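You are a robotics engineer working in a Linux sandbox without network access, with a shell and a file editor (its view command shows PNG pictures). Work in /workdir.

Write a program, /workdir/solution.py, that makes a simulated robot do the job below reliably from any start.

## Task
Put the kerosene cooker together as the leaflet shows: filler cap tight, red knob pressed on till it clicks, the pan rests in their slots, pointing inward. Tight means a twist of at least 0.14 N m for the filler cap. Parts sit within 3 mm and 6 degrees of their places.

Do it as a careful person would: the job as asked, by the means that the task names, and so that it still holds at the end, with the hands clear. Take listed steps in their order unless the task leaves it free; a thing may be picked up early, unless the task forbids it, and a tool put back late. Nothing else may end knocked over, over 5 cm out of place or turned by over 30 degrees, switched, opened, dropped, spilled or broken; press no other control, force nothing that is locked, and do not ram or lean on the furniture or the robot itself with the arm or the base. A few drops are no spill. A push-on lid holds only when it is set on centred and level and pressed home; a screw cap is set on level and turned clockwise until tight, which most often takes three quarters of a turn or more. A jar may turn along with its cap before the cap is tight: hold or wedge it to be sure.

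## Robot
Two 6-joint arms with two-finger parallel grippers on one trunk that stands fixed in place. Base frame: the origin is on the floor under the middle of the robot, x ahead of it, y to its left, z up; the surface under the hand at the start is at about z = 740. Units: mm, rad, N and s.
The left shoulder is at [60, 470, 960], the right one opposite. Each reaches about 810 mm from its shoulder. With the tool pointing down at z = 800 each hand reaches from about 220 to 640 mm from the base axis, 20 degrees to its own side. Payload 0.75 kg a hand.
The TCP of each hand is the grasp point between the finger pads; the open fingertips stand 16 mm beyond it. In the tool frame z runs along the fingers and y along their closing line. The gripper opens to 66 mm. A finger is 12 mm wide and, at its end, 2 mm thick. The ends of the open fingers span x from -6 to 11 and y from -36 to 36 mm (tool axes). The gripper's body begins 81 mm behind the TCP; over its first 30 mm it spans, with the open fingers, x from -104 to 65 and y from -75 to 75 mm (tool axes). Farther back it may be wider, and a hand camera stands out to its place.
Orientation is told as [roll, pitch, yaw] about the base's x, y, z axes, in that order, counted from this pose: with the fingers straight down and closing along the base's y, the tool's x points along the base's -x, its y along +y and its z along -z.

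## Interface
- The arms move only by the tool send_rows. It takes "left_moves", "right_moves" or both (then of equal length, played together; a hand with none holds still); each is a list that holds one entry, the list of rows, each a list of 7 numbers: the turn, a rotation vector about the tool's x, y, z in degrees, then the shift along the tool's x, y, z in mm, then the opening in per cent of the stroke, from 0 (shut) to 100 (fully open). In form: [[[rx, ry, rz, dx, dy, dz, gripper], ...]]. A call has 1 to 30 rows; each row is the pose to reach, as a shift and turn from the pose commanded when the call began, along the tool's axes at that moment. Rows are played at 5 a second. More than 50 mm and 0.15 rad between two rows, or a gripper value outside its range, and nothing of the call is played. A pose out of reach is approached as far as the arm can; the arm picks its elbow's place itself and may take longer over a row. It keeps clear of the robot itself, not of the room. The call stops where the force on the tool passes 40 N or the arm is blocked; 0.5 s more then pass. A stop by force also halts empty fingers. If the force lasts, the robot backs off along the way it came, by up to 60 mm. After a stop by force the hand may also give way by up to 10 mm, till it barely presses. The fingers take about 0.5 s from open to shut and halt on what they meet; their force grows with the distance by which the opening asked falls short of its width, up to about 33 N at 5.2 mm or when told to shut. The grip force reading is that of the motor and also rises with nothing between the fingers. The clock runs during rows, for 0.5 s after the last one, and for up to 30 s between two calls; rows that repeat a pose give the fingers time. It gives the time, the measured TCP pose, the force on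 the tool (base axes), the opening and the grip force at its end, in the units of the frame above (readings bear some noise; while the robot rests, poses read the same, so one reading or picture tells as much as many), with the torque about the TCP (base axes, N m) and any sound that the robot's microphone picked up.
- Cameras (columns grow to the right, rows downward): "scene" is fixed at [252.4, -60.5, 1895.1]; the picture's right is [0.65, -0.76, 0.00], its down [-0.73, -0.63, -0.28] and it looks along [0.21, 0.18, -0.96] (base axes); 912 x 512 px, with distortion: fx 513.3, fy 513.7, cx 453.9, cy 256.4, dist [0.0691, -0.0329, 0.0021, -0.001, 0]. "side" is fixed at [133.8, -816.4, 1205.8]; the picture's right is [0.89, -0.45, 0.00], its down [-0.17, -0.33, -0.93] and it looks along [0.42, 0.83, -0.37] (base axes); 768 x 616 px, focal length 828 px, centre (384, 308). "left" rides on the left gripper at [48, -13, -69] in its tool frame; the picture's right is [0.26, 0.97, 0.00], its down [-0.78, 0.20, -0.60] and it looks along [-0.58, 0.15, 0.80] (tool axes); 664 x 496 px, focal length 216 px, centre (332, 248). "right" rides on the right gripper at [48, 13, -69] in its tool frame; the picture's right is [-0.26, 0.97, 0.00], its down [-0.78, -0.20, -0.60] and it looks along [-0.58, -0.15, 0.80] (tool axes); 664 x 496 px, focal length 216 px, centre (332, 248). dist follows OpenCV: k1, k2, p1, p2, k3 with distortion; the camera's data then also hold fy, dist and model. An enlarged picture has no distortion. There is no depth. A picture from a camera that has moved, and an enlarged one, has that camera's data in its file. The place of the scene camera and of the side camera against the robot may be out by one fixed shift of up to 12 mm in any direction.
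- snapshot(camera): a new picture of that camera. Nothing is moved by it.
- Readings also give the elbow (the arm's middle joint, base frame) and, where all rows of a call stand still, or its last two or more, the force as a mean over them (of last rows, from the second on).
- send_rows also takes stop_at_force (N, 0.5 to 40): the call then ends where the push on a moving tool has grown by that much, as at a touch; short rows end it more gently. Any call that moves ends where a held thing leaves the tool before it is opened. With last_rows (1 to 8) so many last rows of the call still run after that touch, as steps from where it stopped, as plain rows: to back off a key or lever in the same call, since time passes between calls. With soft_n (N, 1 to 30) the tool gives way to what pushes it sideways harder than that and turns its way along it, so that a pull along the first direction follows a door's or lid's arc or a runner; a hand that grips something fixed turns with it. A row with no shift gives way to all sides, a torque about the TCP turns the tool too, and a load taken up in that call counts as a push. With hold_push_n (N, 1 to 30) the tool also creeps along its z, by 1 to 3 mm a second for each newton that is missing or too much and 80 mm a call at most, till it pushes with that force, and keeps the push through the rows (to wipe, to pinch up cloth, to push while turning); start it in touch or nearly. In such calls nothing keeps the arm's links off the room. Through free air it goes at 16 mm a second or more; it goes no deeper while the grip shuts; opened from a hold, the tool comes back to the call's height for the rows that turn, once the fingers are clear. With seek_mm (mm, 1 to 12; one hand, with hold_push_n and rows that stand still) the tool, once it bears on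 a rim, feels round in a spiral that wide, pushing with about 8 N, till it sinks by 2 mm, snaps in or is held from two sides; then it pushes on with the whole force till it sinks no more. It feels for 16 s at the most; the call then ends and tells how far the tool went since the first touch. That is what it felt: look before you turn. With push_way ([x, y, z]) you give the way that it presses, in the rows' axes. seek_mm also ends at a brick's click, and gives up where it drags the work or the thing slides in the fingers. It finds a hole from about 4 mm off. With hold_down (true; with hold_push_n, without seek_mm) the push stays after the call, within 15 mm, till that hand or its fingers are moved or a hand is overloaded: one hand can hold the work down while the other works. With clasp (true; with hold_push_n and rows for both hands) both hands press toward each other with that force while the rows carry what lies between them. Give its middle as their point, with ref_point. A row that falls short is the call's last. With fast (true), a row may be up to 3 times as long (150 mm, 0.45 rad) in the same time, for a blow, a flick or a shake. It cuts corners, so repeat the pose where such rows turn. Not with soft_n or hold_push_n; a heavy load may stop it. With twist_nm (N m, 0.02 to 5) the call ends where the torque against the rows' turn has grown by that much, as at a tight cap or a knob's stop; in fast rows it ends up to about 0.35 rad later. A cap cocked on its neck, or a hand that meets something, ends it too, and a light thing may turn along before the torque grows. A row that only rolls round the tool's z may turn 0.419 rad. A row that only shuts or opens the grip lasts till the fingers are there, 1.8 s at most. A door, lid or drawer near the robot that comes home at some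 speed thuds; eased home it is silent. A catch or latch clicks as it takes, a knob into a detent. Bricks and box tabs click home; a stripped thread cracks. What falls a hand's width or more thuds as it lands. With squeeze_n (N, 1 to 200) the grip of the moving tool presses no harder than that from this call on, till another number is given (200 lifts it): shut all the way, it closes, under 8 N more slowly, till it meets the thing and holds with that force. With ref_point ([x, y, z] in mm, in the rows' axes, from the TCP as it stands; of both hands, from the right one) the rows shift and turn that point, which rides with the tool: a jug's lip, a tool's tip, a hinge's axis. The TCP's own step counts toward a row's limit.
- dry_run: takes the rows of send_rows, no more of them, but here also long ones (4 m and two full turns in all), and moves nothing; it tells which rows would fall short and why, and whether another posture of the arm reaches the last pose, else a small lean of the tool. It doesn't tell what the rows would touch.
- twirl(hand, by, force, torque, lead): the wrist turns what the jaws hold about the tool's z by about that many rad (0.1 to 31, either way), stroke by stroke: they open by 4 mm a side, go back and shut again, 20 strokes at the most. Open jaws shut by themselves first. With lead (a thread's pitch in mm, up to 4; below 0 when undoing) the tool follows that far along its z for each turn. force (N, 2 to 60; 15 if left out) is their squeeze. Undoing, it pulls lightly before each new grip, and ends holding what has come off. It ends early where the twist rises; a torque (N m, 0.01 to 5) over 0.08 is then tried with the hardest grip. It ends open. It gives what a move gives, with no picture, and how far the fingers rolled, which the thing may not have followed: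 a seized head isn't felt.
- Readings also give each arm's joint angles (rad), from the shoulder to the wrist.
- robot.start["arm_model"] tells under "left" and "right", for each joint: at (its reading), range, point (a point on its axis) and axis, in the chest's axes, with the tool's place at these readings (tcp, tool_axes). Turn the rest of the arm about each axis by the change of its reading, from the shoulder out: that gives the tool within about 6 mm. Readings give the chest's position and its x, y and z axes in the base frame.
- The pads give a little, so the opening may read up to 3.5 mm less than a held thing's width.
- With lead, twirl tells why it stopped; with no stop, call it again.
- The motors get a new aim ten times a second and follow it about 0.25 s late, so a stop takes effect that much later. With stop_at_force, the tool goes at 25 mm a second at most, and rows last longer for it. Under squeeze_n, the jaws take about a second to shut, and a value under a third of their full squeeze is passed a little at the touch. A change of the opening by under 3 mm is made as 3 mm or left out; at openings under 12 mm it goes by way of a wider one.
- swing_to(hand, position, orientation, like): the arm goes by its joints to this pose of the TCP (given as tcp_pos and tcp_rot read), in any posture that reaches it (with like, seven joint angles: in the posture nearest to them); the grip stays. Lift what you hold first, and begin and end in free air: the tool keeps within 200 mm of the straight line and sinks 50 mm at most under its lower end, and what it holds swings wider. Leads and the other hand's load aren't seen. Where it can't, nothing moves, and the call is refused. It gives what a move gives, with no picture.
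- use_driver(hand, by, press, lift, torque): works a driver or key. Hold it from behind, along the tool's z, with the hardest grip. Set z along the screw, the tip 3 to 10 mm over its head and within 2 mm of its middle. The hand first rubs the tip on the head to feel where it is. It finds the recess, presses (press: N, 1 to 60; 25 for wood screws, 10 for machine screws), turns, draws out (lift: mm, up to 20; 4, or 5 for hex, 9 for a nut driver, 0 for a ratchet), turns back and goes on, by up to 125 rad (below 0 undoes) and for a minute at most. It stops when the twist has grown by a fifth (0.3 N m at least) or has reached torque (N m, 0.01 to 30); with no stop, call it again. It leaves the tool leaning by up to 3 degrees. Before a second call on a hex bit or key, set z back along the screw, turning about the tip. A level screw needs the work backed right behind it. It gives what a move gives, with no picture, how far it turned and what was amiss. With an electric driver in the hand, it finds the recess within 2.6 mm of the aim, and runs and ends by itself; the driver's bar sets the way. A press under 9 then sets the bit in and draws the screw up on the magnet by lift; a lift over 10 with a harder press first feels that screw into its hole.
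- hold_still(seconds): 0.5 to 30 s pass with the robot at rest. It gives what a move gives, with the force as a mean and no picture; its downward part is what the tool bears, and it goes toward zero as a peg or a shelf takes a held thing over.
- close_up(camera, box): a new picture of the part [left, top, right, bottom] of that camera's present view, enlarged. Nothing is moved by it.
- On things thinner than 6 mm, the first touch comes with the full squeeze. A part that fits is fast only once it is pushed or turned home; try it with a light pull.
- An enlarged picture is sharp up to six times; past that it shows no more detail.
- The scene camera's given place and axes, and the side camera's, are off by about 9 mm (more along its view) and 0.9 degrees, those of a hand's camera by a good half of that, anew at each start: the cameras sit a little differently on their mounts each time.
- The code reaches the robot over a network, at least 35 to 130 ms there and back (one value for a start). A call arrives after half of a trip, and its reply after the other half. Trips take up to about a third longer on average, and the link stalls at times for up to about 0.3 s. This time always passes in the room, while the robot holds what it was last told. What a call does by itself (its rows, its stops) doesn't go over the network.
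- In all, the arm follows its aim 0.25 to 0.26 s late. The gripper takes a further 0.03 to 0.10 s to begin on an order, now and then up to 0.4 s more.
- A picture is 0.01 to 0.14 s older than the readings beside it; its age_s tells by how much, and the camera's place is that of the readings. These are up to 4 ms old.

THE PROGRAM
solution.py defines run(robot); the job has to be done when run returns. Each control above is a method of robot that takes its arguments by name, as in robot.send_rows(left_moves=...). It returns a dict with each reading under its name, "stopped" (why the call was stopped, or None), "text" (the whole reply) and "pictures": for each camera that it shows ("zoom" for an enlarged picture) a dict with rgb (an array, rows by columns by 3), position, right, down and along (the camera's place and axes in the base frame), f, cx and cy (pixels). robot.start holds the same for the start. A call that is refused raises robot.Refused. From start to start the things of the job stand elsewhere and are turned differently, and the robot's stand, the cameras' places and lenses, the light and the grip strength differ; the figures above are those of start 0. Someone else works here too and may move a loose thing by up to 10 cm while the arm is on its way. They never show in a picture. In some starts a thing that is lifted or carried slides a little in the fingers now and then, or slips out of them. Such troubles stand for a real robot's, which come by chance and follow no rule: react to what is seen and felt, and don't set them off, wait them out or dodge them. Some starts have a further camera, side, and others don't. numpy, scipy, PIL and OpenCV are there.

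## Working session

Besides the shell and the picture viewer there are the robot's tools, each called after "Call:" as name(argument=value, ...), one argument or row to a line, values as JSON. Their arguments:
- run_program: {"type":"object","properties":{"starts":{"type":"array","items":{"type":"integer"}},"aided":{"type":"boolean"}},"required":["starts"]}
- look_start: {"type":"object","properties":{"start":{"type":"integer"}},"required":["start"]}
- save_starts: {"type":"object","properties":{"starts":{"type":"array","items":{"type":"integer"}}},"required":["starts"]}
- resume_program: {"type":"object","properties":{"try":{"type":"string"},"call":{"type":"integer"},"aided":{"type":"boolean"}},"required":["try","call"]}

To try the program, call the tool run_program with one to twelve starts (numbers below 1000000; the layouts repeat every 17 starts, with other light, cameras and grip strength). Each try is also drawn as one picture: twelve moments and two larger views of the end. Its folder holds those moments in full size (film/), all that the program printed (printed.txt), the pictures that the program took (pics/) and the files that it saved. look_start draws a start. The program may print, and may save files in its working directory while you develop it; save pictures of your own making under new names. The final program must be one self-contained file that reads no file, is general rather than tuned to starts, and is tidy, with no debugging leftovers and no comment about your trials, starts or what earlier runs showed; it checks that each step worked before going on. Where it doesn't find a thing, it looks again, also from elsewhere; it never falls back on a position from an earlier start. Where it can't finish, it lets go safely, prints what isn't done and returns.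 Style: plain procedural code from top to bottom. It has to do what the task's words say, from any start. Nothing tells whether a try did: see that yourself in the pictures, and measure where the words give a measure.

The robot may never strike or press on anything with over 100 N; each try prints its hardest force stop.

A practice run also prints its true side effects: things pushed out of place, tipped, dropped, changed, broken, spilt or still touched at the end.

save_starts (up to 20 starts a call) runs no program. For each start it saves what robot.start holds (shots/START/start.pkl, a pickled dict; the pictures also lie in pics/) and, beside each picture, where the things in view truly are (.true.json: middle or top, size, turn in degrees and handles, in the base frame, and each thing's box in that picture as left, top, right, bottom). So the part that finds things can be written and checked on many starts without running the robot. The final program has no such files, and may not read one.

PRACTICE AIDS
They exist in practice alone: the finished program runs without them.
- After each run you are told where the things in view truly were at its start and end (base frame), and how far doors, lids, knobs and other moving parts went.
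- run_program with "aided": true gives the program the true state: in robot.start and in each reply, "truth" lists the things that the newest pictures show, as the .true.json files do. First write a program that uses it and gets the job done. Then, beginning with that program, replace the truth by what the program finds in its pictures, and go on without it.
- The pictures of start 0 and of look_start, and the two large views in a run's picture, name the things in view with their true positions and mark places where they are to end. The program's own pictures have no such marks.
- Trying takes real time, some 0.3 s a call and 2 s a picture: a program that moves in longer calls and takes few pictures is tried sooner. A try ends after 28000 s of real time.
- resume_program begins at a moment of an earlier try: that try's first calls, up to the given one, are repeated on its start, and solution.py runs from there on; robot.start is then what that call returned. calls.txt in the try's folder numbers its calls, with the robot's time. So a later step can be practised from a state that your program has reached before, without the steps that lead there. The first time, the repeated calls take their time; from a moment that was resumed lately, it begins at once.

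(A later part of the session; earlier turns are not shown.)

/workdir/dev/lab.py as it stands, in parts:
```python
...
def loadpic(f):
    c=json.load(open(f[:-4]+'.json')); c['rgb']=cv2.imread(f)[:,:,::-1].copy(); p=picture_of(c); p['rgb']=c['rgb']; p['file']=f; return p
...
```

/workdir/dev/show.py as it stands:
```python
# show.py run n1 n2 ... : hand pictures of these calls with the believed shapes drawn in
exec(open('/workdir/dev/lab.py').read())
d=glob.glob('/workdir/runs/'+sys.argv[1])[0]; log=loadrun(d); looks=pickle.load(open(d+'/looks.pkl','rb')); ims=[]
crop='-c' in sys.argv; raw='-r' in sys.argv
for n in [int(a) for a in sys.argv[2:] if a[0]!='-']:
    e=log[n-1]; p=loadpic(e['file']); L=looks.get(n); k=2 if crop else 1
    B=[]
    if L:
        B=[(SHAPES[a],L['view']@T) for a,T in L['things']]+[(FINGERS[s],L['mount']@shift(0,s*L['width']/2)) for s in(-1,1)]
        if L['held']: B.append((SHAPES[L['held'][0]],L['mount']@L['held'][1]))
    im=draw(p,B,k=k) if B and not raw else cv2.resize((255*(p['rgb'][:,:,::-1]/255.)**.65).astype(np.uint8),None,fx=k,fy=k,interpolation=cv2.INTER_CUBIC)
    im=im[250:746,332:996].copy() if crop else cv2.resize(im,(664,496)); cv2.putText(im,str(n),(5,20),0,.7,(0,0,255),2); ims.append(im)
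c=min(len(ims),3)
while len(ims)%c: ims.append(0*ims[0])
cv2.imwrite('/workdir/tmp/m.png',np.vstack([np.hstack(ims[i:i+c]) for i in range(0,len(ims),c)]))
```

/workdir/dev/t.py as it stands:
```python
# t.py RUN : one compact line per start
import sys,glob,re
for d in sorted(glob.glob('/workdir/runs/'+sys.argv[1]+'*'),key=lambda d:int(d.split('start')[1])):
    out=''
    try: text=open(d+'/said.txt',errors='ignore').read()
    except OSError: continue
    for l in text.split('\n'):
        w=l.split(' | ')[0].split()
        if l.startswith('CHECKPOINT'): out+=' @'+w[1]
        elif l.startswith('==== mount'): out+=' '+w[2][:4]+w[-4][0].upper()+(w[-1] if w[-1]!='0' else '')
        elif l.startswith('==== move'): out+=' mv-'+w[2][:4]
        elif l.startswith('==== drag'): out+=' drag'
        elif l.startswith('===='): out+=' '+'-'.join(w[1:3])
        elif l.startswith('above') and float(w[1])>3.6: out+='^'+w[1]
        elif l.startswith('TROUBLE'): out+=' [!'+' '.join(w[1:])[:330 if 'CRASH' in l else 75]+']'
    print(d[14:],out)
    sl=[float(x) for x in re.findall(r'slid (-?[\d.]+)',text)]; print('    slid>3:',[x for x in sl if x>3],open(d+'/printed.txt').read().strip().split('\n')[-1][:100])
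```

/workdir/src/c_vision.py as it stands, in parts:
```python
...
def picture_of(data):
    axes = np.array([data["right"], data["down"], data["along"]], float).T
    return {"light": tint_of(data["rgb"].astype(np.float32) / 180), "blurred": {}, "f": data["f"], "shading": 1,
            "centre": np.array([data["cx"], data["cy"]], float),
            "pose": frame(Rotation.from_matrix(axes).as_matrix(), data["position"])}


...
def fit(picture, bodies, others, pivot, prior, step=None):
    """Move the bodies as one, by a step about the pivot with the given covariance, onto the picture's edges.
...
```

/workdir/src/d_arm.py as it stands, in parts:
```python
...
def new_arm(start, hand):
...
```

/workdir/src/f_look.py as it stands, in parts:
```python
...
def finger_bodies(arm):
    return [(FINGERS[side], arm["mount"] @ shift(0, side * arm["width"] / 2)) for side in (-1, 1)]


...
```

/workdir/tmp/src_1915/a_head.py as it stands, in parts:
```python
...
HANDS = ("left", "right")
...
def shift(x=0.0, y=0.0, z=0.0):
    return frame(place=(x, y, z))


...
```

Call:
run_program(
  starts=[0,1,2,3,5,6,9,11,12,14,15,16],
  aided=true,
)

```text
start 0: the program ran to its end; ended at 1108 s after 851 calls; force stops 0; side effects: none; picture: runs/031_start0/film.png
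truly, at the start (base frame, mm): kerosene cooker tank middle [543.0, 134.0, 829.0], turned -13.0 degrees; narrow flame sleeve middle [411.0, -340.0, 777.0], turned -26.0 degrees; flame spreader middle [727.0, -225.0, 752.0], turned -47.0 degrees; wide flame sleeve middle [490.0, -57.0, 775.0], turned -86.0 degrees; heat drum middle [643.0, -96.0, 780.0], turned -105.0 degrees; cooker top ring middle [567.0, 431.0, 749.0], turned 104.0 degrees; pan rest middle [377.0, 454.0, 757.0], turned 131.0 degrees; pan rest middle [330.0, 83.0, 757.0], turned -164.0 degrees; pan rest middle [308.0, 182.0, 757.0], turned -25.0 degrees; filler cap middle [596.0, -240.0, 749.0], turned -21.0 degrees; wick lever knob middle [386.0, -156.0, 751.0], turned -19.0 degrees
truly, at the end (base frame, mm): kerosene cooker tank middle [366.0, 44.0, 828.0], turned -86.0 degrees; narrow flame sleeve middle [366.0, 59.0, 856.0], turned -21.0 degrees; flame spreader middle [365.0, 60.0, 899.0], turned -28.0 degrees; wide flame sleeve middle [366.0, 59.0, 854.0], turned -126.0 degrees; heat drum middle [366.0, 59.0, 859.0], turned -116.0 degrees; cooker top ring middle [366.0, 57.0, 914.0], turned 36.0 degrees; pan rest middle [400.0, 10.0, 926.0], turned -54.0 degrees; pan rest middle [390.0, 110.0, 926.0], turned 66.0 degrees; pan rest middle [306.0, 51.0, 926.0], turned -174.0 degrees; filler cap middle [278.0, 52.0, 821.0], turned 46.0 degrees; wick lever knob middle [375.0, -76.0, 813.0], turned 33.0 degrees
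not done: []

start 1: the program ran to its end; ended at 780 s after 648 calls; force stops 0; side effects: none; picture: runs/031_start1/film.png
truly, at the start (base frame, mm): kerosene cooker tank middle [419.0, -10.0, 829.0], turned 180.0 degrees; narrow flame sleeve middle [428.0, -298.0, 777.0], turned 51.0 degrees; flame spreader middle [534.0, -333.0, 752.0], turned -63.0 degrees; wide flame sleeve middle [645.0, -157.0, 775.0], turned 174.0 degrees; heat drum middle [689.0, -344.0, 780.0], turned 98.0 degrees; cooker top ring middle [537.0, 225.0, 749.0], turned -89.0 degrees; pan rest middle [349.0, 207.0, 757.0], turned -50.0 degrees; pan rest middle [433.0, 407.0, 757.0], turned -140.0 degrees; pan rest middle [399.0, 295.0, 757.0], turned 121.0 degrees; filler cap middle [489.0, -214.0, 749.0], turned 28.0 degrees; wick lever knob middle [350.0, -221.0, 751.0], turned -79.0 degrees
truly, at the end (base frame, mm): kerosene cooker tank middle [353.0, 29.0, 828.0], turned 179.0 degrees; narrow flame sleeve middle [367.0, 28.0, 856.0], turned 49.0 degrees; flame spreader middle [367.0, 29.0, 899.0], turned -50.0 degrees; wide flame sleeve middle [368.0, 29.0, 854.0], turned 172.0 degrees; heat drum middle [367.0, 29.0, 859.0], turned 81.0 degrees; cooker top ring middle [368.0, 28.0, 914.0], turned -61.0 degrees; pan rest middle [418.0, -3.0, 926.0], turned -31.0 degrees; pan rest middle [316.0, -1.0, 926.0], turned -152.0 degrees; pan rest middle [369.0, 87.0, 926.0], turned 89.0 degrees; filler cap middle [370.0, 117.0, 821.0], turned -45.0 degrees; wick lever knob middle [233.0, 32.0, 813.0], turned -36.0 degrees
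not done: []

start 2: the program ran to its end; ended at 955 s after 881 calls; force stops 0; side effects: none; picture: runs/031_start2/film.png
truly, at the start (base frame, mm): kerosene cooker tank middle [589.0, -80.0, 829.0], turned -99.0 degrees; narrow flame sleeve middle [358.0, -175.0, 777.0], turned -80.0 degrees; flame spreader middle [534.0, -314.0, 752.0], turned -152.0 degrees; wide flame sleeve middle [589.0, -397.0, 775.0], turned -160.0 degrees; heat drum middle [658.0, -515.0, 780.0], turned -156.0 degrees; cooker top ring middle [588.0, 298.0, 749.0], turned 88.0 degrees; pan rest middle [456.0, 108.0, 757.0], turned 138.0 degrees; pan rest middle [376.0, 206.0, 757.0], turned 101.0 degrees; pan rest middle [435.0, 282.0, 757.0], turned 99.0 degrees; filler cap middle [360.0, -277.0, 749.0], turned 148.0 degrees; wick lever knob middle [645.0, -298.0, 751.0], turned 44.0 degrees
truly, at the end (base frame, mm): kerosene cooker tank middle [344.0, 58.0, 828.0], turned -133.0 degrees; narrow flame sleeve middle [353.0, 68.0, 856.0], turned -108.0 degrees; flame spreader middle [353.0, 67.0, 899.0], turned 165.0 degrees; wide flame sleeve middle [353.0, 68.0, 854.0], turned -112.0 degrees; heat drum middle [353.0, 68.0, 859.0], turned -127.0 degrees; cooker top ring middle [353.0, 67.0, 914.0], turned -12.0 degrees; pan rest middle [309.0, 108.0, 926.0], turned 139.0 degrees; pan rest middle [341.0, 10.0, 926.0], turned -102.0 degrees; pan rest middle [408.0, 86.0, 926.0], turned 18.0 degrees; filler cap middle [289.0, 129.0, 821.0], turned 103.0 degrees; wick lever knob middle [262.0, -30.0, 813.0], turned 46.0 degrees
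rest 3: the rest 3 does not go down
not done: []

start 3: the program ran to its end; ended at 815 s after 673 calls; force stops 0; side effects: none; picture: runs/031_start3/film.png
truly, at the start (base frame, mm): kerosene cooker tank middle [485.0, -58.0, 829.0], turned -79.0 degrees; narrow flame sleeve middle [354.0, -252.0, 777.0], turned -172.0 degrees; flame spreader middle [371.0, -374.0, 752.0], turned 170.0 degrees; wide flame sleeve middle [475.0, -436.0, 775.0], turned 162.0 degrees; heat drum middle [495.0, -310.0, 780.0], turned 77.0 degrees; cooker top ring middle [595.0, 270.0, 749.0], turned -91.0 degrees; pan rest middle [298.0, 170.0, 757.0], turned -120.0 degrees; pan rest middle [397.0, 246.0, 757.0], turned -91.0 degrees; pan rest middle [469.0, 213.0, 757.0], turned -91.0 degrees; filler cap middle [666.0, -364.0, 749.0], turned -85.0 degrees; wick lever knob middle [657.0, -172.0, 751.0], turned 86.0 degrees
truly, at the end (base frame, mm): kerosene cooker tank middle [365.0, 25.0, 828.0], turned -102.0 degrees; narrow flame sleeve middle [368.0, 39.0, 856.0], turned -153.0 degrees; flame spreader middle [368.0, 39.0, 899.0], turned -157.0 degrees; wide flame sleeve middle [368.0, 39.0, 854.0], turned 119.0 degrees; heat drum middle [368.0, 38.0, 859.0], turned -11.0 degrees; cooker top ring middle [368.0, 40.0, 914.0], turned -101.0 degrees; pan rest middle [310.0, 51.0, 926.0], turned 169.0 degrees; pan rest middle [406.0, 85.0, 926.0], turned 49.0 degrees; pan rest middle [386.0, -16.0, 926.0], turned -71.0 degrees; filler cap middle [282.0, 58.0, 821.0], turned -22.0 degrees; wick lever knob middle [340.0, -92.0, 813.0], turned 90.0 degrees
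not done: []

start 5: the program ran to its end; ended at 806 s after 668 calls; force stops 0; side effects: none; picture: runs/031_start5/film.png
truly, at the start (base frame, mm): kerosene cooker tank middle [546.0, 23.0, 829.0], turned -85.0 degrees; narrow flame sleeve middle [389.0, -278.0, 777.0], turned -77.0 degrees; flame spreader middle [581.0, -359.0, 752.0], turned -12.0 degrees; wide flame sleeve middle [326.0, 4.0, 775.0], turned 166.0 degrees; heat drum middle [628.0, -191.0, 780.0], turned 3.0 degrees; cooker top ring middle [508.0, 410.0, 749.0], turned -113.0 degrees; pan rest middle [588.0, 229.0, 757.0], turned 153.0 degrees; pan rest middle [318.0, 175.0, 757.0], turned 118.0 degrees; pan rest middle [344.0, 380.0, 757.0], turned -52.0 degrees; filler cap middle [370.0, -195.0, 749.0], turned -148.0 degrees; wick lever knob middle [564.0, -298.0, 751.0], turned 23.0 degrees
truly, at the end (base frame, mm): kerosene cooker tank middle [390.0, 62.0, 828.0], turned -81.0 degrees; narrow flame sleeve middle [388.0, 76.0, 856.0], turned 171.0 degrees; flame spreader middle [387.0, 76.0, 899.0], turned 12.0 degrees; wide flame sleeve middle [388.0, 76.0, 854.0], turned 175.0 degrees; heat drum middle [388.0, 75.0, 859.0], turned 27.0 degrees; cooker top ring middle [388.0, 76.0, 914.0], turned -82.0 degrees; pan rest middle [423.0, 31.0, 926.0], turned -52.0 degrees; pan rest middle [330.0, 67.0, 926.0], turned -172.0 degrees; pan rest middle [410.0, 131.0, 926.0], turned 68.0 degrees; filler cap middle [301.0, 63.0, 821.0], turned -124.0 degrees; wick lever knob middle [408.0, -57.0, 813.0], turned 90.0 degrees
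not done: []

start 6: the program ran to its end; ended at 875 s after 713 calls; force stops 0; side effects: none; picture: runs/031_start6/film.png
truly, at the start (base frame, mm): kerosene cooker tank middle [421.0, -82.0, 829.0], turned 88.0 degrees; narrow flame sleeve middle [709.0, -133.0, 777.0], turned 76.0 degrees; flame spreader middle [624.0, -251.0, 752.0], turned 89.0 degrees; wide flame sleeve middle [566.0, -498.0, 775.0], turned 82.0 degrees; heat drum middle [505.0, -327.0, 780.0], turned 5.0 degrees; cooker top ring middle [534.0, 265.0, 749.0], turned -39.0 degrees; pan rest middle [315.0, 196.0, 757.0], turned 71.0 degrees; pan rest middle [382.0, 93.0, 757.0], turned 147.0 degrees; pan rest middle [354.0, 416.0, 757.0], turned 13.0 degrees; filler cap middle [339.0, -321.0, 749.0], turned -173.0 degrees; wick lever knob middle [613.0, -330.0, 751.0], turned 39.0 degrees
truly, at the end (base frame, mm): kerosene cooker tank middle [364.0, 59.0, 828.0], turned -4.0 degrees; narrow flame sleeve middle [350.0, 60.0, 856.0], turned -108.0 degrees; flame spreader middle [349.0, 59.0, 899.0], turned 174.0 degrees; wide flame sleeve middle [349.0, 60.0, 854.0], turned 49.0 degrees; heat drum middle [349.0, 59.0, 859.0], turned -148.0 degrees; cooker top ring middle [349.0, 60.0, 914.0], turned -124.0 degrees; pan rest middle [345.0, 1.0, 926.0], turned -95.0 degrees; pan rest middle [403.0, 86.0, 926.0], turned 26.0 degrees; pan rest middle [302.0, 93.0, 926.0], turned 146.0 degrees; filler cap middle [344.0, -28.0, 821.0], turned 154.0 degrees; wick lever knob middle [485.0, 51.0, 813.0], turned -28.0 degrees
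not done: []

start 9: the program ran to its end; ended at 752 s after 637 calls; force stops 3, the hardest at 43 N; side effects: none; picture: runs/031_start9/film.png
truly, at the start (base frame, mm): kerosene cooker tank middle [498.0, 18.0, 829.0], turned 180.0 degrees; narrow flame sleeve middle [451.0, -384.0, 777.0], turned 65.0 degrees; flame spreader middle [283.0, -325.0, 752.0], turned 25.0 degrees; wide flame sleeve middle [552.0, -369.0, 775.0], turned -12.0 degrees; heat drum middle [441.0, -233.0, 780.0], turned -52.0 degrees; cooker top ring middle [487.0, 333.0, 749.0], turned -120.0 degrees; pan rest middle [281.0, 302.0, 757.0], turned -23.0 degrees; pan rest middle [318.0, -92.0, 757.0], turned -82.0 degrees; pan rest middle [283.0, 183.0, 757.0], turned 155.0 degrees; filler cap middle [341.0, -232.0, 749.0], turned -176.0 degrees; wick lever knob middle [374.0, -365.0, 751.0], turned -138.0 degrees
truly, at the end (base frame, mm): kerosene cooker tank middle [486.0, -213.0, 829.0], turned -149.0 degrees; narrow flame sleeve middle [449.0, -378.0, 777.0], turned 66.0 degrees; flame spreader middle [283.0, -325.0, 752.0], turned 25.0 degrees; wide flame sleeve middle [552.0, -369.0, 775.0], turned -12.0 degrees; heat drum middle [462.0, -437.0, 787.0], turned -164.0 degrees; cooker top ring middle [487.0, 333.0, 749.0], turned -120.0 degrees; pan rest middle [281.0, 302.0, 757.0], turned -23.0 degrees; pan rest middle [318.0, -92.0, 757.0], turned -82.0 degrees; pan rest middle [283.0, 183.0, 757.0], turned 155.0 degrees; filler cap middle [453.0, -130.0, 821.0], turned -115.0 degrees; wick lever knob middle [383.0, -276.0, 813.0], turned -121.0 degrees
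cap: the right arm stopped: stopped in row 16 (right hand): the held thing left the tool; the commanded pose is now the measured one
cap: the right arm stopped: stopped in row 2 (right hand): the force on the tool passed its limit at 43 N (the readings are from after the stop); the commanded pose is now the measured one
narrow sleeve: the right arm stopped: stopped in row 1 (right hand): the force on the tool passed its limit at 42 N (the readings are from after the stop); the commanded pose is now the measured one
narrow sleeve: the right arm stopped: stopped in row 1 (right hand): the force on the tool passed its limit at 40 N (the readings are from after the stop); the commanded pose is now the measured one

start 11: the program ran to its end; ended at 665 s after 544 calls; force stops 4, the hardest at 42 N; side effects: none; picture: runs/031_start11/film.png
truly, at the start (base frame, mm): kerosene cooker tank middle [437.0, -16.0, 829.0], turned -90.0 degrees; narrow flame sleeve middle [555.0, -491.0, 777.0], turned -27.0 degrees; flame spreader middle [361.0, -246.0, 752.0], turned 126.0 degrees; wide flame sleeve middle [452.0, -308.0, 775.0], turned -176.0 degrees; heat drum middle [669.0, -270.0, 780.0], turned 174.0 degrees; cooker top ring middle [565.0, 311.0, 749.0], turned 70.0 degrees; pan rest middle [404.0, 273.0, 757.0], turned -57.0 degrees; pan rest middle [617.0, -16.0, 757.0], turned 50.0 degrees; pan rest middle [319.0, 250.0, 757.0], turned 15.0 degrees; filler cap middle [579.0, -338.0, 749.0], turned -170.0 degrees; wick lever knob middle [522.0, -274.0, 751.0], turned -99.0 degrees
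truly, at the end (base frame, mm): kerosene cooker tank middle [363.0, 44.0, 829.0], turned -95.0 degrees; narrow flame sleeve middle [365.0, 59.0, 857.0], turned 27.0 degrees; flame spreader middle [364.0, 59.0, 899.0], turned 165.0 degrees; wide flame sleeve middle [365.0, 58.0, 854.0], turned -167.0 degrees; heat drum middle [365.0, 58.0, 859.0], turned -130.0 degrees; cooker top ring middle [565.0, 311.0, 749.0], turned 70.0 degrees; pan rest middle [404.0, 273.0, 757.0], turned -57.0 degrees; pan rest middle [617.0, -16.0, 757.0], turned 50.0 degrees; pan rest middle [319.0, 250.0, 757.0], turned 15.0 degrees; filler cap middle [277.0, 67.0, 821.0], turned -98.0 degrees; wick lever knob middle [351.0, -76.0, 813.0], turned -36.0 degrees; cooker leaflet middle [821.0, 227.0, 873.0], turned -84.0 degrees
ring: the left arm stopped: stopped in row 1 (left hand): the force on the tool passed its limit at 40 N (the readings are from after the stop); the commanded pose is now the measured one
ring: the left arm stopped: stopped in row 1 (left hand): the force on the tool passed its limit at 40 N (the readings are from after the stop); the commanded pose is now the measured one
ring: the left arm stopped: stopped in row 1 (left hand): the force on the tool passed its limit at 42 N (the readings are from after the stop); the commanded pose is now the measured one
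ring: the left arm stopped: stopped in row 1 (left hand): the force on the tool passed its limit at 40 N (the readings are from after the stop); the commanded pose is now the measured one

start 12: the program ran to its end; ended at 826 s after 685 calls; force stops 0; side effects: none; picture: runs/031_start12/film.png
truly, at the start (base frame, mm): kerosene cooker tank middle [477.0, 12.0, 829.0], turned -99.0 degrees; narrow flame sleeve middle [386.0, -427.0, 777.0], turned 152.0 degrees; flame spreader middle [333.0, -342.0, 752.0], turned 50.0 degrees; wide flame sleeve middle [392.0, -255.0, 775.0], turned 118.0 degrees; heat drum middle [589.0, -283.0, 780.0], turned -60.0 degrees; cooker top ring middle [584.0, 312.0, 749.0], turned -85.0 degrees; pan rest middle [342.0, 219.0, 757.0], turned 76.0 degrees; pan rest middle [310.0, -11.0, 757.0], turned 105.0 degrees; pan rest middle [406.0, 420.0, 757.0], turned 104.0 degrees; filler cap middle [476.0, -319.0, 749.0], turned 70.0 degrees; wick lever knob middle [651.0, -392.0, 751.0], turned 156.0 degrees
truly, at the end (base frame, mm): kerosene cooker tank middle [372.0, 68.0, 828.0], turned -107.0 degrees; narrow flame sleeve middle [376.0, 81.0, 856.0], turned 31.0 degrees; flame spreader middle [376.0, 80.0, 899.0], turned -43.0 degrees; wide flame sleeve middle [376.0, 81.0, 854.0], turned 54.0 degrees; heat drum middle [376.0, 81.0, 859.0], turned -62.0 degrees; cooker top ring middle [377.0, 81.0, 914.0], turned -107.0 degrees; pan rest middle [419.0, 121.0, 926.0], turned 42.0 degrees; pan rest middle [390.0, 23.0, 926.0], turned -77.0 degrees; pan rest middle [320.0, 98.0, 926.0], turned 163.0 degrees; filler cap middle [292.0, 107.0, 821.0], turned 143.0 degrees; wick lever knob middle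 [337.0, -47.0, 813.0], turned 165.0 degrees
not done: []

start 14: the program ran to its end; ended at 1288 s after 1174 calls; force stops 0; side effects: stove rest2 is still touched; picture: runs/031_start14/film.png
truly, at the start (base frame, mm): kerosene cooker tank middle [422.0, -26.0, 829.0], turned -180.0 degrees; narrow flame sleeve middle [273.0, -341.0, 777.0], turned 112.0 degrees; flame spreader middle [471.0, -209.0, 752.0], turned -64.0 degrees; wide flame sleeve middle [387.0, -489.0, 775.0], turned -79.0 degrees; heat drum middle [524.0, -352.0, 780.0], turned 70.0 degrees; cooker top ring middle [490.0, 227.0, 749.0], turned 92.0 degrees; pan rest middle [306.0, 378.0, 757.0], turned 77.0 degrees; pan rest middle [255.0, 205.0, 757.0], turned 8.0 degrees; pan rest middle [337.0, 241.0, 757.0], turned -128.0 degrees; filler cap middle [373.0, -349.0, 749.0], turned -168.0 degrees; wick lever knob middle [672.0, -135.0, 751.0], turned -112.0 degrees
truly, at the end (base frame, mm): kerosene cooker tank middle [325.0, 33.0, 828.0], turned -138.0 degrees; narrow flame sleeve middle [336.0, 42.0, 856.0], turned 139.0 degrees; flame spreader middle [335.0, 41.0, 899.0], turned -69.0 degrees; wide flame sleeve middle [336.0, 41.0, 854.0], turned -22.0 degrees; heat drum middle [335.0, 42.0, 859.0], turned 67.0 degrees; cooker top ring middle [324.0, 39.0, 915.0], turned 95.0 degrees; pan rest middle [383.0, 44.0, 920.0], turned 5.0 degrees; pan rest middle [380.0, 43.0, 956.0], turned 4.0 degrees; pan rest middle [293.0, 88.0, 931.0], turned 125.0 degrees; filler cap middle [277.0, 108.0, 821.0], turned -169.0 degrees; wick lever knob middle [234.0, -47.0, 813.0], turned -26.0 degrees
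rest 3: the rest 3 points the other way
rest 3: the rest 3 points the other way
rest 3: the rest 3 does not go down
rest 3: the left hand does not come to its place

start 15: the program ran to its end; ended at 427 s after 427 calls; force stops 0; side effects: stove cap is still touched; picture: runs/031_start15/film.png
truly, at the start (base frame, mm): kerosene cooker tank middle [423.0, -32.0, 829.0], turned -88.0 degrees; narrow flame sleeve middle [410.0, -480.0, 777.0], turned -166.0 degrees; flame spreader middle [281.0, -307.0, 752.0], turned -54.0 degrees; wide flame sleeve middle [599.0, -83.0, 775.0], turned -5.0 degrees; heat drum middle [497.0, -309.0, 780.0], turned -62.0 degrees; cooker top ring middle [541.0, 239.0, 749.0], turned -105.0 degrees; pan rest middle [379.0, 190.0, 757.0], turned -148.0 degrees; pan rest middle [261.0, 96.0, 757.0], turned 114.0 degrees; pan rest middle [311.0, 346.0, 757.0], turned 15.0 degrees; filler cap middle [366.0, -289.0, 749.0], turned -179.0 degrees; wick lever knob middle [577.0, -159.0, 751.0], turned -5.0 degrees
truly, at the end (base frame, mm): kerosene cooker tank middle [423.0, -31.0, 829.0], turned -88.0 degrees; narrow flame sleeve middle [410.0, -480.0, 777.0], turned -166.0 degrees; flame spreader middle [281.0, -307.0, 752.0], turned -54.0 degrees; wide flame sleeve middle [599.0, -83.0, 775.0], turned -5.0 degrees; heat drum middle [497.0, -309.0, 780.0], turned -62.0 degrees; cooker top ring middle [541.0, 239.0, 749.0], turned -105.0 degrees; pan rest middle [379.0, 190.0, 757.0], turned -148.0 degrees; pan rest middle [261.0, 96.0, 757.0], turned 114.0 degrees; pan rest middle [311.0, 346.0, 757.0], turned 15.0 degrees; filler cap middle [336.0, -19.0, 832.0], turned -79.0 degrees; wick lever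 knob middle [577.0, -159.0, 751.0], turned -5.0 degrees
cap: the right arm stopped: stopped in row 4 (right hand): the held thing left the tool; the commanded pose is now the measured one
cap: the cap does not go down
cap: the cap does not go down
cap: the cap does not go down

start 16: the program ran to its end; ended at 1251 s after 1059 calls; force stops 0; side effects: none; picture: runs/031_start16/film.png
truly, at the start (base frame, mm): kerosene cooker tank middle [579.0, -34.0, 829.0], turned 7.0 degrees; narrow flame sleeve middle [622.0, -263.0, 777.0], turned -111.0 degrees; flame spreader middle [504.0, -255.0, 752.0], turned -142.0 degrees; wide flame sleeve middle [403.0, -254.0, 775.0], turned -74.0 degrees; heat drum middle [585.0, -467.0, 780.0], turned 106.0 degrees; cooker top ring middle [541.0, 220.0, 749.0], turned -89.0 degrees; pan rest middle [372.0, 81.0, 757.0], turned 40.0 degrees; pan rest middle [539.0, 386.0, 757.0], turned 178.0 degrees; pan rest middle [394.0, 175.0, 757.0], turned 9.0 degrees; filler cap middle [383.0, -76.0, 749.0], turned 54.0 degrees; wick lever knob middle [379.0, -403.0, 751.0], turned -107.0 degrees
truly, at the end (base frame, mm): kerosene cooker tank middle [397.0, 36.0, 828.0], turned -20.0 degrees; narrow flame sleeve middle [384.0, 40.0, 856.0], turned -161.0 degrees; flame spreader middle [383.0, 39.0, 899.0], turned -163.0 degrees; wide flame sleeve middle [384.0, 40.0, 854.0], turned -110.0 degrees; heat drum middle [384.0, 39.0, 859.0], turned -3.0 degrees; cooker top ring middle [384.0, 40.0, 914.0], turned -140.0 degrees; pan rest middle [345.0, 85.0, 926.0], turned 130.0 degrees; pan rest middle [364.0, -17.0, 926.0], turned -110.0 degrees; pan rest middle [442.0, 50.0, 926.0], turned 10.0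 degrees; filler cap middle [354.0, -42.0, 821.0], turned -24.0 degrees; wick lever knob middle [511.0, -5.0, 813.0], turned -138.0 degrees
knob: the tank is not where it was
not done: []
```

```bash
cd /workdir; python3 dev/t.py 031 | cut -c1-900; cat dev/v.sh tmp/tr.py
```

```text
031_start0  @12 mv-rest mv-rest drag @105 mv-rest drag @168 mv-wide mv-rest drag @266 capR @403 knobR @453 narrR16 @501 spreR40 @543 wideR24 @586 drumR40 @649 drag @679 ringL @720 restR16 @761 restL @805 restL24
    slid>3: [] not done: []
031_start1  @13 drag @45 mv-cap @77 capL @206 knobR @261 narrR8 @310 spreR16 @343 wideR32 @397 drumR24 @448 drag @473 ringL @517 restL @555 restL @602 restL24
    slid>3: [] not done: []
031_start2  @14 drag @40 capR @163 knobR16 @223 narrR8 @257 spreR16 @291 wideR16 @339 drumR16 @380 drag @403 drag @430 mv-rest mv-rest drag @540 ringL @590 restL @631 restL^7.4 @698 restL16^10.3^10.6^10.1^17.0^23.3 [!790 the rest 3 does not go down] mv-rest @829 restL8
    slid>3: [] not done: []
031_start3  @11 drag @31 mv-cap @68 capR @203 knobR32 @265 narrR8 @306 spreR8 @341 wideR8 @384 drumR @425 mv-rest drag @493 ringL @538 restL @582 restL @625 restL24
    slid>3: [] not done: []
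031_start5  @13 drag @39 capR @169 knobR @223 narrR24 @277 spreR24 @316 wideR24 @364 drumR24 @407 mv-rest drag @472 ringL @514 restL @552 restL @584 mv-rest @622 restL16
    slid>3: [] not done: []
031_start6  @13 drag @38 capR @169 knobR16 @228 narrR48 @271 spreR8 @310 wideR @359 drumR @400 mv-rest drag @466 mv-rest drag @538 ringL @578 restL @620 restL @664 restL16
    slid>3: [] not done: []
031_start9  @13 mv-drum [!26 the right arm stopped: stopped in row 16 (right hand): the held thing le] @135 drag @186 drag @210 capR [!214 the right arm stopped: stopped in row 2 (right hand): the force on the ] @324 capR @451 knobR @507 narrR [!518 the right arm stopped: stopped in row 1 (right hand): the force on the ] @626 narrR [!637 the right arm stopped: stopped in row 1 (right hand): the force on the ]
    slid>3: [] narrow sleeve: the right arm stopped: stopped in row 1 (right hand): the force on the tool passed it
031_start11  @13 capR @146 knobR @205 drag @223 narrR8 @269 spreR16 @306 wideR16 @354 drumR24 @403 drag @434 ringL [!451 the left arm stopped: stopped in row 1 (left hand): the force on the to] @462 ringL [!484 the left arm stopped: stopped in row 1 (left hand): the force on the to] @495 ringL [!516 the left arm stopped: stopped in row 1 (left hand): the force on the to] @527 ringL [!544 the left arm stopped: stopped in row 1 (left hand): the force on the to]
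    slid>3: [] ring: the left arm stopped: stopped in row 1 (left hand): the force on the tool passed its limit at 
031_start12  @13 drag @41 capR @175 knobR16 @242 narrR16 @286 spreR16 @318 wideR24 @369 drumR24 @413 mv-rest mv-rest drag @507 ringL @555 restL @592 restR16 @642 restL
    slid>3: [] not done: []
031_start14  @12 drag @49 capR @188 knobR40 @249 narrR @296 spreR @340 wideR8 @390 drumR @441 drag @475 ringL @526 restL @571 restL8 @615 restL8 [!618 the rest 3 points the other way] @629 restL16 [!633 the rest 3 points the other way] @643 restL8^29.2^29.0^29.1^29.1^29.3 [!953 the rest 3 does not go down] mv-rest @992 restL8^27.1^29.7 [!1174 the left hand does not come to its place]
    slid>3: [] rest 3: the left hand does not come to its place
031_start15  @11 capR [!24 the right arm stopped: stopped in row 4 (right hand): the held thing lef] @34 capR^5.8^6.0^6.0^6.0^6.0 [!143 the cap does not go down] mv-cap @167 capR^6.6^6.7^6.5^6.5^6.6 [!291 the cap does not go down] mv-cap @318 capR^6.8^6.6^6.4^6.4^6.6 [!427 the cap does not go down]
    slid>3: [] cap: the cap does not go down
031_start16  @14 drag @41 mv-cap mv-spre mv-wide drag @157 mv-cap drag @213 capR @344 knobR24 [!415 the tank is not where it was] @426 knobR @475 narrR16 @518 spreR @554 wideR @591 drumR @631 drag @665 drag @705 drag @731 mv-rest drag @792 @792 drag @820 mv-rest drag @873 ringL @919 restL @963 restL16 @1014 restL16
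    slid>3: [] not done: []
#!/bin/bash
# v.sh RUNDIR FROM_LOOK TO_LOOK [width]: said.txt lines between these call numbers, without creep steps
awk -v a=$2 -v b=$3 '/^look /{n=$2+0} n>=a&&n<=b' /workdir/runs/$1/said.txt | sed -E -e 's/fingers \[[^|]*\| //; s/(c \[[^]]*\] [-0-9.]* \| )+(c \[[^]]*\] [-0-9.]* \| )/..\2/g; s/ +/ /g; s/\[ /[/g; s/-?0\. /0 /g;s/-?0\.\]/0]/g' | cut -c1-${4:-300}
import pickle,sys
L=pickle.load(open('/workdir/runs/'+sys.argv[1]+'/log.pkl','rb')); words=sys.argv[2].split(',')
for n in map(int,sys.argv[3:]):
    out=[]
    for w in words:
        t=[e for e in L[:n] if any(w in x['name'] for x in e['reply'].get('truth') or [])]
        if t: out+=[(t[-1]['n'],w,[round(v) for v in x['centre']],x['yaw'],x['tilt']) for x in t[-1]['reply']['truth'] if w in x['name']]
    print(n,out)
```

```bash
cd /workdir && dev/v.sh 031_start11 434 452 260; python3 - <<'E'
import pickle,numpy as np
np.set_printoptions(suppress=True,precision=1,linewidth=200)
L=pickle.load(open('/workdir/runs/031_start11/log.pkl','rb'))
for e in L[434:452]:
    r=e['reply']
    if e['name']=='send_rows': print(e['n'],len(e['args']['left_moves'][0]),np.array(r['left_tcp_pos']),np.array(r['left_tcp_rot'])*57,r['left_wrist_force'],r['left_grip_width'])
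E
```

```text
look 434 | ring 4 0.79 2705 [-0.1 0.1 0.1 0.5 0.7 1. ] | tank 7 0.56 2258 [0 0 0.2 0.1 -0.9 0.2] | 
CHECKPOINT 434 | 
drag total 1.9 22 | 
==== mount ring left 1.1 tilt 0 | 
look 437 | tank 10 0.00 0 [0 0 0 0 0 0] | ring 1 0.81 3188 [0.1 -0.2 0.2 -0.6 3.9 -0.5] | 
look 441 | tank 10 0.00 0 [0 0 0 0 0 0] | ring 1 0.81 3129 [0.2 -0.1 0.2 -0.1 0 0.5] | miss [0.5 1.8 -0.1] 0.1 | 
look 450 | tank 10 0.00 0 [0 0 0 0 0 0] | ring 1 0.78 3254 [-0.1 0.2 0.1 -1.1 0.1 0.4] | miss [0.1 1.8 -6. ] 0.4 | STOP 451 stopped in row 1 (left hand): the force on the tool passed its limit at 40 N (the readings are from after the stop); the commanded pose 
TROUBLE 451 the left arm stopped: stopped in row 1 (left hand): the force on the tool passed its limit at 40 N (the readings are from after the stop); the commanded pose is now the measured one | 
tank 0.50 | 
CHECKPOINT 462 | 
drag total 1.9 19 | 
==== mount ring left 1.1 tilt 0 | 
435 1 [329.9 141.6 940.3] [  0.5   2.  -67.7] [0.4, -1.0, -5.6] 39.8
436 20 [558.9 377.3 808.9] [0.9 1.  6.3] [0.8, 0.1, 2.9] 63.7
438 2 [557.8 378.8 778.4] [1.1 0.7 5.1] [0.2, -1.2, 3.2] 63.7
439 1 [557.  380.4 777.8] [1.5 0.8 5.5] [1.5, -0.5, -1.0] 63.7
440 1 [557.7 381.4 777.7] [1.5 0.6 5.5] [3.7, -2.0, -0.7] 63.7
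442 2 [558.7 381.4 756.1] [1.4 0.4 5.4] [-7.7, 0.2, 10.8] 63.9
443 1 [558.7 381.5 756.1] [1.4 0.4 5.4] [-11.9, 1.1, 14.5] 63.7
444 1 [558.7 381.5 756.1] [1.4 0.4 5.4] [-4.3, -0.7, 15.9] 63.7
445 1 [558.8 381.6 756. ] [1.4 0.3 5.4] [-0.7, -1.3, 19.1] 63.9
446 1 [558.8 381.5 756. ] [1.4 0.3 5.4] [-2.7, -2.0, 21.0] 63.9
447 1 [558.8 381.5 756. ] [1.4 0.2 5.4] [-3.6, -1.2, 23.9] 63.9
448 1 [558.9 381.5 755.9] [1.3 0.2 5.4] [-7.5, -0.5, 28.5] 63.9
449 1 [558.9 381.5 755.9] [1.4 0.2 5.4] [-16.9, 1.1, 27.9] 63.9
451 1 [558.7 381.5 756.1] [1.3 0.7 5.4] [1.3, 0.2, 3.6] 63.9
452 12 [ 561.3  381.3 1039.8] [ 1.4 -0.1  6.3] [-15.1, 3.5, -5.4] 63.7
```

```bash
cd /workdir && grep -a -E '^look (40[0-9]|41[0-9]|43[0-9]|441|450) ' runs/031_start11/said.txt | cut -c1-100; python3 dev/show.py 031_start11 441 450; python3 - <<'E'
import pickle,numpy as np
np.set_printoptions(suppress=True,precision=2,linewidth=200)
L=pickle.load(open('/workdir/runs/031_start11/looks.pkl','rb'))
for n in sorted(L):
    l=L[n]
    if l['hand']=='left' and n<460: print(n,np.linalg.inv(l['mount'])[:3,3],l['tool'][:3,3],l['read'][:3,3],l['width'])
E
```

```text
look 403 | fingers [0.5 0.3] [-0.  -0.   0.   0.   0.1  0. ] | ring 4 0.68 317 [ 0.1  0.1  0.1 -0.7 
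look 409 | fingers [0.6 0.7] [-0.4  0.  -0.1  8.1 -2.8 -5.1] | ring 4 0.80 1868 [-1.7  1.2  3.1 -6. 
look 412 | fingers [0.7 0.9] [-0.  -0.1 -0.   0.  -0.1  0.1] | ring 4 0.80 1672 [-0.1  0.   0.  -0.7
look 415 | fingers [0.6 0.8] [-0.  -0.1 -0.1 -0.  -0.1  0.2] | ring 4 0.66 366 [-0.1  0.   0.2 -0.6 
look 417 | fingers [0.6 0.7] [-0.1 -0.  -0.   0.  -0.1  0.1] | ring 4 0.65 352 [-0.1  0.   0.   0.1 
look 430 | fingers [0.2 0.1] [-0.  -0.   0.   0.   0.1  0. ] | ring 4 0.71 2374 [-0.1 -0.   0.1  0.4
look 434 | fingers [0.6 0.9] [ 0.   0.  -0.1  0.  -0.  -0.2] | ring 4 0.79 2705 [-0.1  0.1  0.1  0.5
look 437 | fingers [0.3 0.4] [ 0.1 -0.   0.3 -0.1  0.  -0. ] | tank 10 0.00 0 [0. 0. 0. 0. 0. 0.] | 
look 441 | fingers [0.4 0.6] [ 0.2  0.   0.3 -0.2 -0.   0.1] | tank 10 0.00 0 [0. 0. 0. 0. 0. 0.] | 
look 450 | fingers [0.4 0.4] [ 0.1  0.1  0.3 -0.2  0.  -0.1] | tank 10 0.00 0 [0. 0. 0. 0. 0. 0.] | 
409 [ 40.56  -9.72 -64.69] [339.68  44.92 989.87] [359.2  48.5 981.5] 40.0
412 [ 40.55  -9.64 -64.82] [361.5   52.7  949.19] [380.7  55.5 941.2] 40.0
415 [ 40.58  -9.5  -65.12] [359.33  51.64 884.1 ] [378.7  54.7 876.5] 40.0
417 [ 40.58  -9.44 -65.28] [359.94  49.63 884.71] [379.3  53.  877.6] 40.0
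420 [ 40.58  -9.44 -65.28] [350.96  61.46 884.64] [370.6  64.5 877.3] 17.9
422 [ 40.58  -9.44 -65.28] [342.83  76.09 884.68] [362.4  78.8 877.4] 17.7
424 [ 40.58  -9.44 -65.28] [334.83  91.69 884.79] [354.3  94.9 877.3] 17.7
426 [ 40.58  -9.44 -65.28] [325.64 109.58 884.87] [345.3 112.7 877.4] 17.7
428 [ 40.58  -9.44 -65.28] [316.12 129.9  885.22] [335.5 132.1 877.3] 17.7
430 [ 40.58  -9.44 -65.28] [311.45 138.93 885.25] [330.1 141.2 877.3] 17.7
434 [ 40.59  -9.39 -65.06] [310.13 138.52 944.91] [329.8 141.4 935.8] 39.8
437 [ 40.59  -9.39 -65.06] [542.86 373.31 817.01] [558.9 377.3 808.9] 63.7
441 [ 40.59  -9.39 -65.06] [541.91 377.54 786.09] [557.7 381.4 777.7] 63.7
450 [ 40.59  -9.39 -65.06] [542.91 377.69 764.56] [558.9 381.5 755.9] 63.9
```

View /workdir/tmp/m.png

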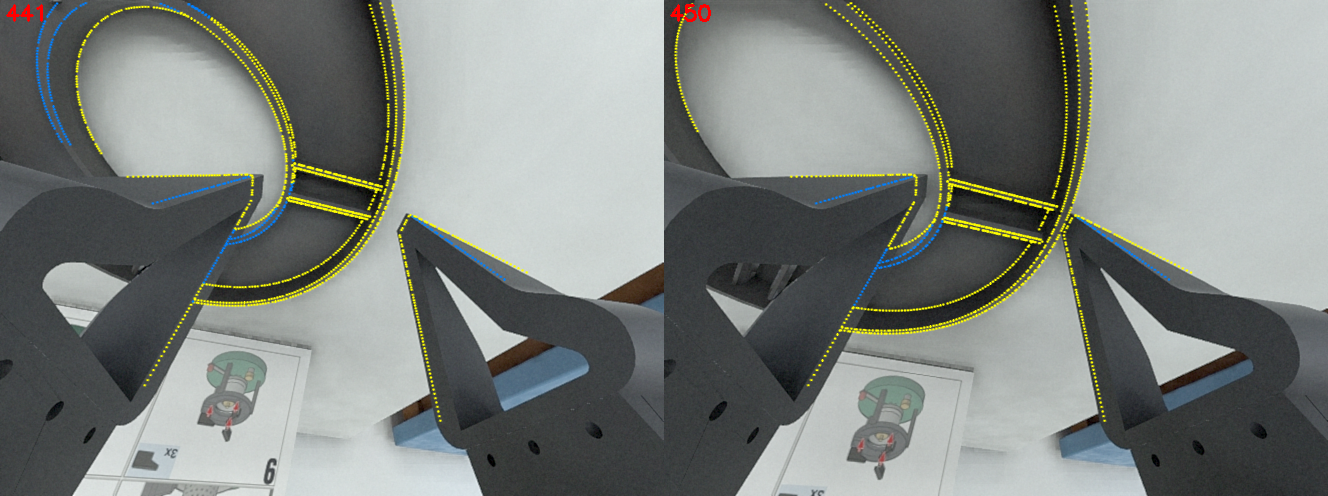

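```bash
cd /workdir && cat > tmp/fing.py <<'E'
exec(open('/workdir/dev/lab.py').read())
import re
for d in sorted(glob.glob('/workdir/runs/031_start*'))+sorted(glob.glob('/workdir/runs/030_start*')):
    L=pickle.load(open(d+'/looks.pkl','rb')); sh={'left':[],'right':[]}
    for m in re.finditer(r'look (\d+) \| fingers \[([^\]]*)\]',open(d+'/said.txt').read()):
        n=int(m[1])
        if n in L: sh[L[n]['hand']].append((min(map(float,m[2].split())),inv(L[n]['mount'])[:3,3]))
    o=d[-11:]
    for h in HANDS:
        if not sh[h]: continue
        s=np.array([a for a,b in sh[h]]); p=sh[h][-1][1]
        st=picture_of(dict(json.load(open(d+'/pics/000_%s.json'%h)),rgb=cv2.imread(d+'/pics/000_%s.png'%h)[:,:,::-1].copy())) if os.path.exists(d+'/pics/000_%s.png'%h) else None
        o+=' | %s q %s first %s last %s'%(h[0],np.percentile(s,[10,50,90]).round(1),sh[h][0][1].round(1),p.round(1))
    print(o)
E
python3 tmp/fing.py; ls runs/031_start11/pics | head -5; ls runs/031_start11
```

```text
/031_start0 | l q [0.6 0.7 0.9] first [ 48.1 -11.8 -70. ] last [ 48.4 -12.  -70. ] | r q [0.2 0.8 1. ] first [ 47.2  12.1 -68.4] last [ 55.2  11.1 -77.5]
/031_start1 | l q [0.7 0.8 0.9] first [ 56.  -14.8 -69.4] last [ 56.1 -14.7 -70.1] | r q [0.5 0.9 1. ] first [ 44.5  10.7 -63. ] last [ 44.8  10.6 -63.4]
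031_start11 | l q [0.1 0.4 0.6] first [ 40.6  -9.7 -64.7] last [ 40.6  -9.4 -65.1] | r q [0.6 0.7 1. ] first [ 50.9  10.3 -69.8] last [ 51.    9.6 -70.8]
031_start12 | l q [0.5 0.7 1. ] first [ 49.1 -10.8 -71.5] last [ 49.3 -10.6 -72.2] | r q [0.4 0.7 0.9] first [ 47.   12.6 -68.6] last [ 42.4  14.4 -64.3]
031_start14 | l q [0.5 0.6 0.9] first [ 46.6 -12.4 -65.5] last [ 46.7 -11.5 -66. ] | r q [0.7 0.8 1. ] first [ 48.5   7.9 -61.8] last [ 48.7   8.2 -62.1]
031_start15 | r q [0.9 0.9 1. ] first [ 51.7  14.1 -75.6] last [ 51.7  13.7 -76.1]
031_start16 | l q [0.5 0.7 0.9] first [ 47.2 -17.  -74.3] last [ 46.7 -16.  -74.2] | r q [0.3 0.6 0.9] first [ 47.   13.7 -68.5] last [ 46.1  14.4 -69. ]
/031_start2 | l q [0.4 0.8 0.9] first [ 50.1  -7.9 -71.1] last [ 50.1  -7.2 -71.4] | r q [0.4 0.7 0.9] first [ 44.  14. -68.] last [ 44.5  13.3 -69.1]
/031_start3 | l q [0.6 0.7 0.9] first [ 47.5 -12.1 -70.2] last [ 41.5  -7.8 -62.9] | r q [0.5 0.7 1. ] first [ 43.    7.5 -58.5] last [ 43.8   7.4 -59.9]
/031_start5 | l q [0.6 0.9 1. ] first [ 47.8 -10.4 -67.7] last [ 47.7  -9.5 -67.6] | r q [0.4 0.8 1. ] first [ 53.    9.9 -75.6] last [ 53.1  10.  -77.2]
/031_start6 | l q [0.5 0.8 1. ] first [ 48.  -13.2 -70.1] last [ 43.1 -12.5 -66. ] | r q [0.5 0.7 0.9] first [ 48.3  13.5 -68.8] last [ 46.2  10.2 -70.8]
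/031_start9 | l q [0.9 0.9 1. ] first [ 46.3 -16.5 -71.9] last [ 46.3 -16.2 -72. ] | r q [0.6 0.8 0.9] first [ 48.3  12.3 -68.7] last [ 45.5  14.6 -68.3]
/030_start0 | l q [0.7 1.  1. ] first [ 48.1 -11.7 -70.1] last [ 48.2 -11.6 -70.2] | r q [0.5 0.8 1. ] first [ 55.6  11.3 -77.8] last [ 55.4  11.2 -77.9]
030_start10 | l q [0.5 0.7 0.9] first [ 47.9 -12.9 -69.8] last [ 42.4 -12.6 -66. ] | r q [0.4 0.6 1. ] first [ 47.3  12.9 -68.9] last [ 47.8  12.5 -70.6]
030_start11 | l q [0.5 0.6 0.9] first [ 48.6 -12.6 -69.8] last [ 43.  -12.6 -72.4] | r q [0.5 0.7 1. ] first [ 50.9  10.3 -69.8] last [ 51.    9.7 -70.8]
030_start12 | l q [0.6 0.8 1. ] first [ 49.1 -10.9 -71.4] last [ 49.4 -10.7 -72.2] | r q [0.5 0.7 0.9] first [ 47.   12.6 -68.6] last [ 42.5  14.5 -64.3]
030_start13 | l q [0.4 0.7 1. ] first [ 51.  -12.2 -70.7] last [ 51.2 -11.4 -72.6] | r q [0.6 0.8 1. ] first [ 45.5   9.6 -59.9] last [ 45.3   9.1 -59.9]
030_start14 | l q [0.5 0.8 1. ] first [ 46.6 -12.4 -65.4] last [ 46.7 -11.4 -66.1] | r q [0.7 0.8 0.9] first [ 48.4   7.9 -61.8] last [ 48.7   8.1 -62.1]
030_start15 | l q [0.6 0.9 1. ] first [ 51.2 -15.  -72.2] last [ 51.  -13.8 -72.5] | r q [0.6 0.7 1. ] first [ 51.7  14.2 -75.6] last [ 51.6  14.3 -76. ]
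030_start16 | r q [0.4 0.6 0.9] first [ 47.   13.7 -68.5] last [ 46.1  14.1 -68.6]
/030_start3 | l q [0.8 0.8 0.9] first [ 41.5  -7.7 -62.5] last [ 41.6  -7.7 -63. ] | r q [0.5 0.7 1. ] first [ 43.    7.5 -58.6] last [ 43.7   7.4 -59.9]
/030_start5 | l q [0.9 0.9 1. ] first [ 47.8 -10.4 -67.8] last [ 47.8  -9.3 -67.9] | r q [0.5 0.8 1. ] first [ 52.9  10.  -75.5] last [ 53.1   9.8 -77.2]
/030_start6 | r q [0.2 0.5 0.9] first [ 48.3  13.5 -68.8] last [ 46.6  10.4 -70.6]
/030_start9 | l q [0.6 0.8 1. ] first [ 47.7 -12.3 -70. ] last [ 46.1 -16.  -72.1] | r q [0.6 0.7 0.9] first [ 48.3  12.3 -68.7] last [ 44.7  14.7 -66.7]
000_left.json
000_left.png
000_right.json
000_right.png
000_scene.json
calls.txt
film
film.png
log.pkl
looks.pkl
pics
printed.txt
said.txt
solution.py
states.pkl
```

```bash
cd /workdir && cat > tmp/fing2.py <<'E'
exec(open('/workdir/dev/lab.py').read())
for d in sorted(glob.glob('/workdir/runs/031_start*')):
    L=pickle.load(open(d+'/looks.pkl','rb')); o=d[-11:]
    s=int(d.split('start')[1]); st=pickle.load(open(f'/workdir/shots/{s%17}/start.pkl','rb'))
    for h in HANDS:
        arm=new_arm(st,h); p=loadpic(d+'/pics/000_%s.png'%h)
        r=fit(p,finger_bodies(arm),[],arm['mount']@shift(z=-70),arm['mount doubt'])
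        last=[inv(l['mount'])[:3,3] for l in L.values() if l['hand']==h]
        o+=' | %s %s %s last %s'%(h[0],r['share'],inv(r['change']@arm['mount'])[:3,3].round(1),last[-1].round(1) if last else None)
    print(o)
E
python3 tmp/fing2.py
```

```text
/031_start0 | l [0.75 0.9 ] [ 48.7 -12.4 -70.6] last [ 48.4 -12.  -70. ] | r [0.98 0.48] [ 53.8   7.8 -70.2] last [ 55.2  11.1 -77.5]
/031_start1 | l [0.74 0.8 ] [ 56.7 -14.9 -70.3] last [ 56.1 -14.7 -70.1] | r [0.96 0.68] [ 44.9  10.7 -63.2] last [ 44.8  10.6 -63.4]
031_start11 | l [0.51 0.8 ] [ 43.3 -12.2 -72.7] last [ 40.6  -9.4 -65.1] | r [0.97 0.61] [ 51.3  10.1 -70.5] last [ 51.    9.6 -70.8]
031_start12 | l [0.38 0.83] [ 49.6 -11.3 -72.2] last [ 49.3 -10.6 -72.2] | r [0.95 0.9 ] [ 42.9  14.6 -64.7] last [ 42.4  14.4 -64.3]
031_start14 | l [0.42 0.89] [ 47.4 -12.5 -66.6] last [ 46.7 -11.5 -66. ] | r [0.96 0.65] [ 48.8   8.6 -62.2] last [ 48.7   8.2 -62.1]
031_start15 | l [0.65 0.91] [ 51.4 -14.6 -71.9] last None | r [0.98 0.63] [ 51.9  14.5 -75.8] last [ 51.7  13.7 -76.1]
031_start16 | l [0.69 0.86] [ 47.3 -16.9 -74.8] last [ 46.7 -16.  -74.2] | r [0.93 0.55] [ 46.9  15.1 -68.9] last [ 46.1  14.4 -69. ]
/031_start2 | l [0.69 0.73] [ 50.9  -7.9 -72.1] last [ 50.1  -7.2 -71.4] | r [0.91 0.68] [ 44.7  13.6 -68.9] last [ 44.5  13.3 -69.1]
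/031_start3 | l [0.26 0.75] [ 46.5 -13.  -73.7] last [ 41.5  -7.8 -62.9] | r [0.94 0.63] [ 43.8   7.6 -59.8] last [ 43.8   7.4 -59.9]
/031_start5 | l [0.74 0.81] [ 48.4 -10.5 -68.1] last [ 47.7  -9.5 -67.6] | r [0.95 0.4 ] [ 53.5  10.3 -76.4] last [ 53.1  10.  -77.2]
/031_start6 | l [0.64 0.62] [ 43.2 -13.8 -66.3] last [ 43.1 -12.5 -66. ] | r [0.91 0.51] [ 46.8  10.7 -70.5] last [ 46.2  10.2 -70.8]
/031_start9 | l [0.84 0.63] [ 46.3 -16.4 -72. ] last [ 46.3 -16.2 -72. ] | r [0.94 0.85] [ 45.7  14.8 -67.9] last [ 45.5  14.6 -68.3]
```

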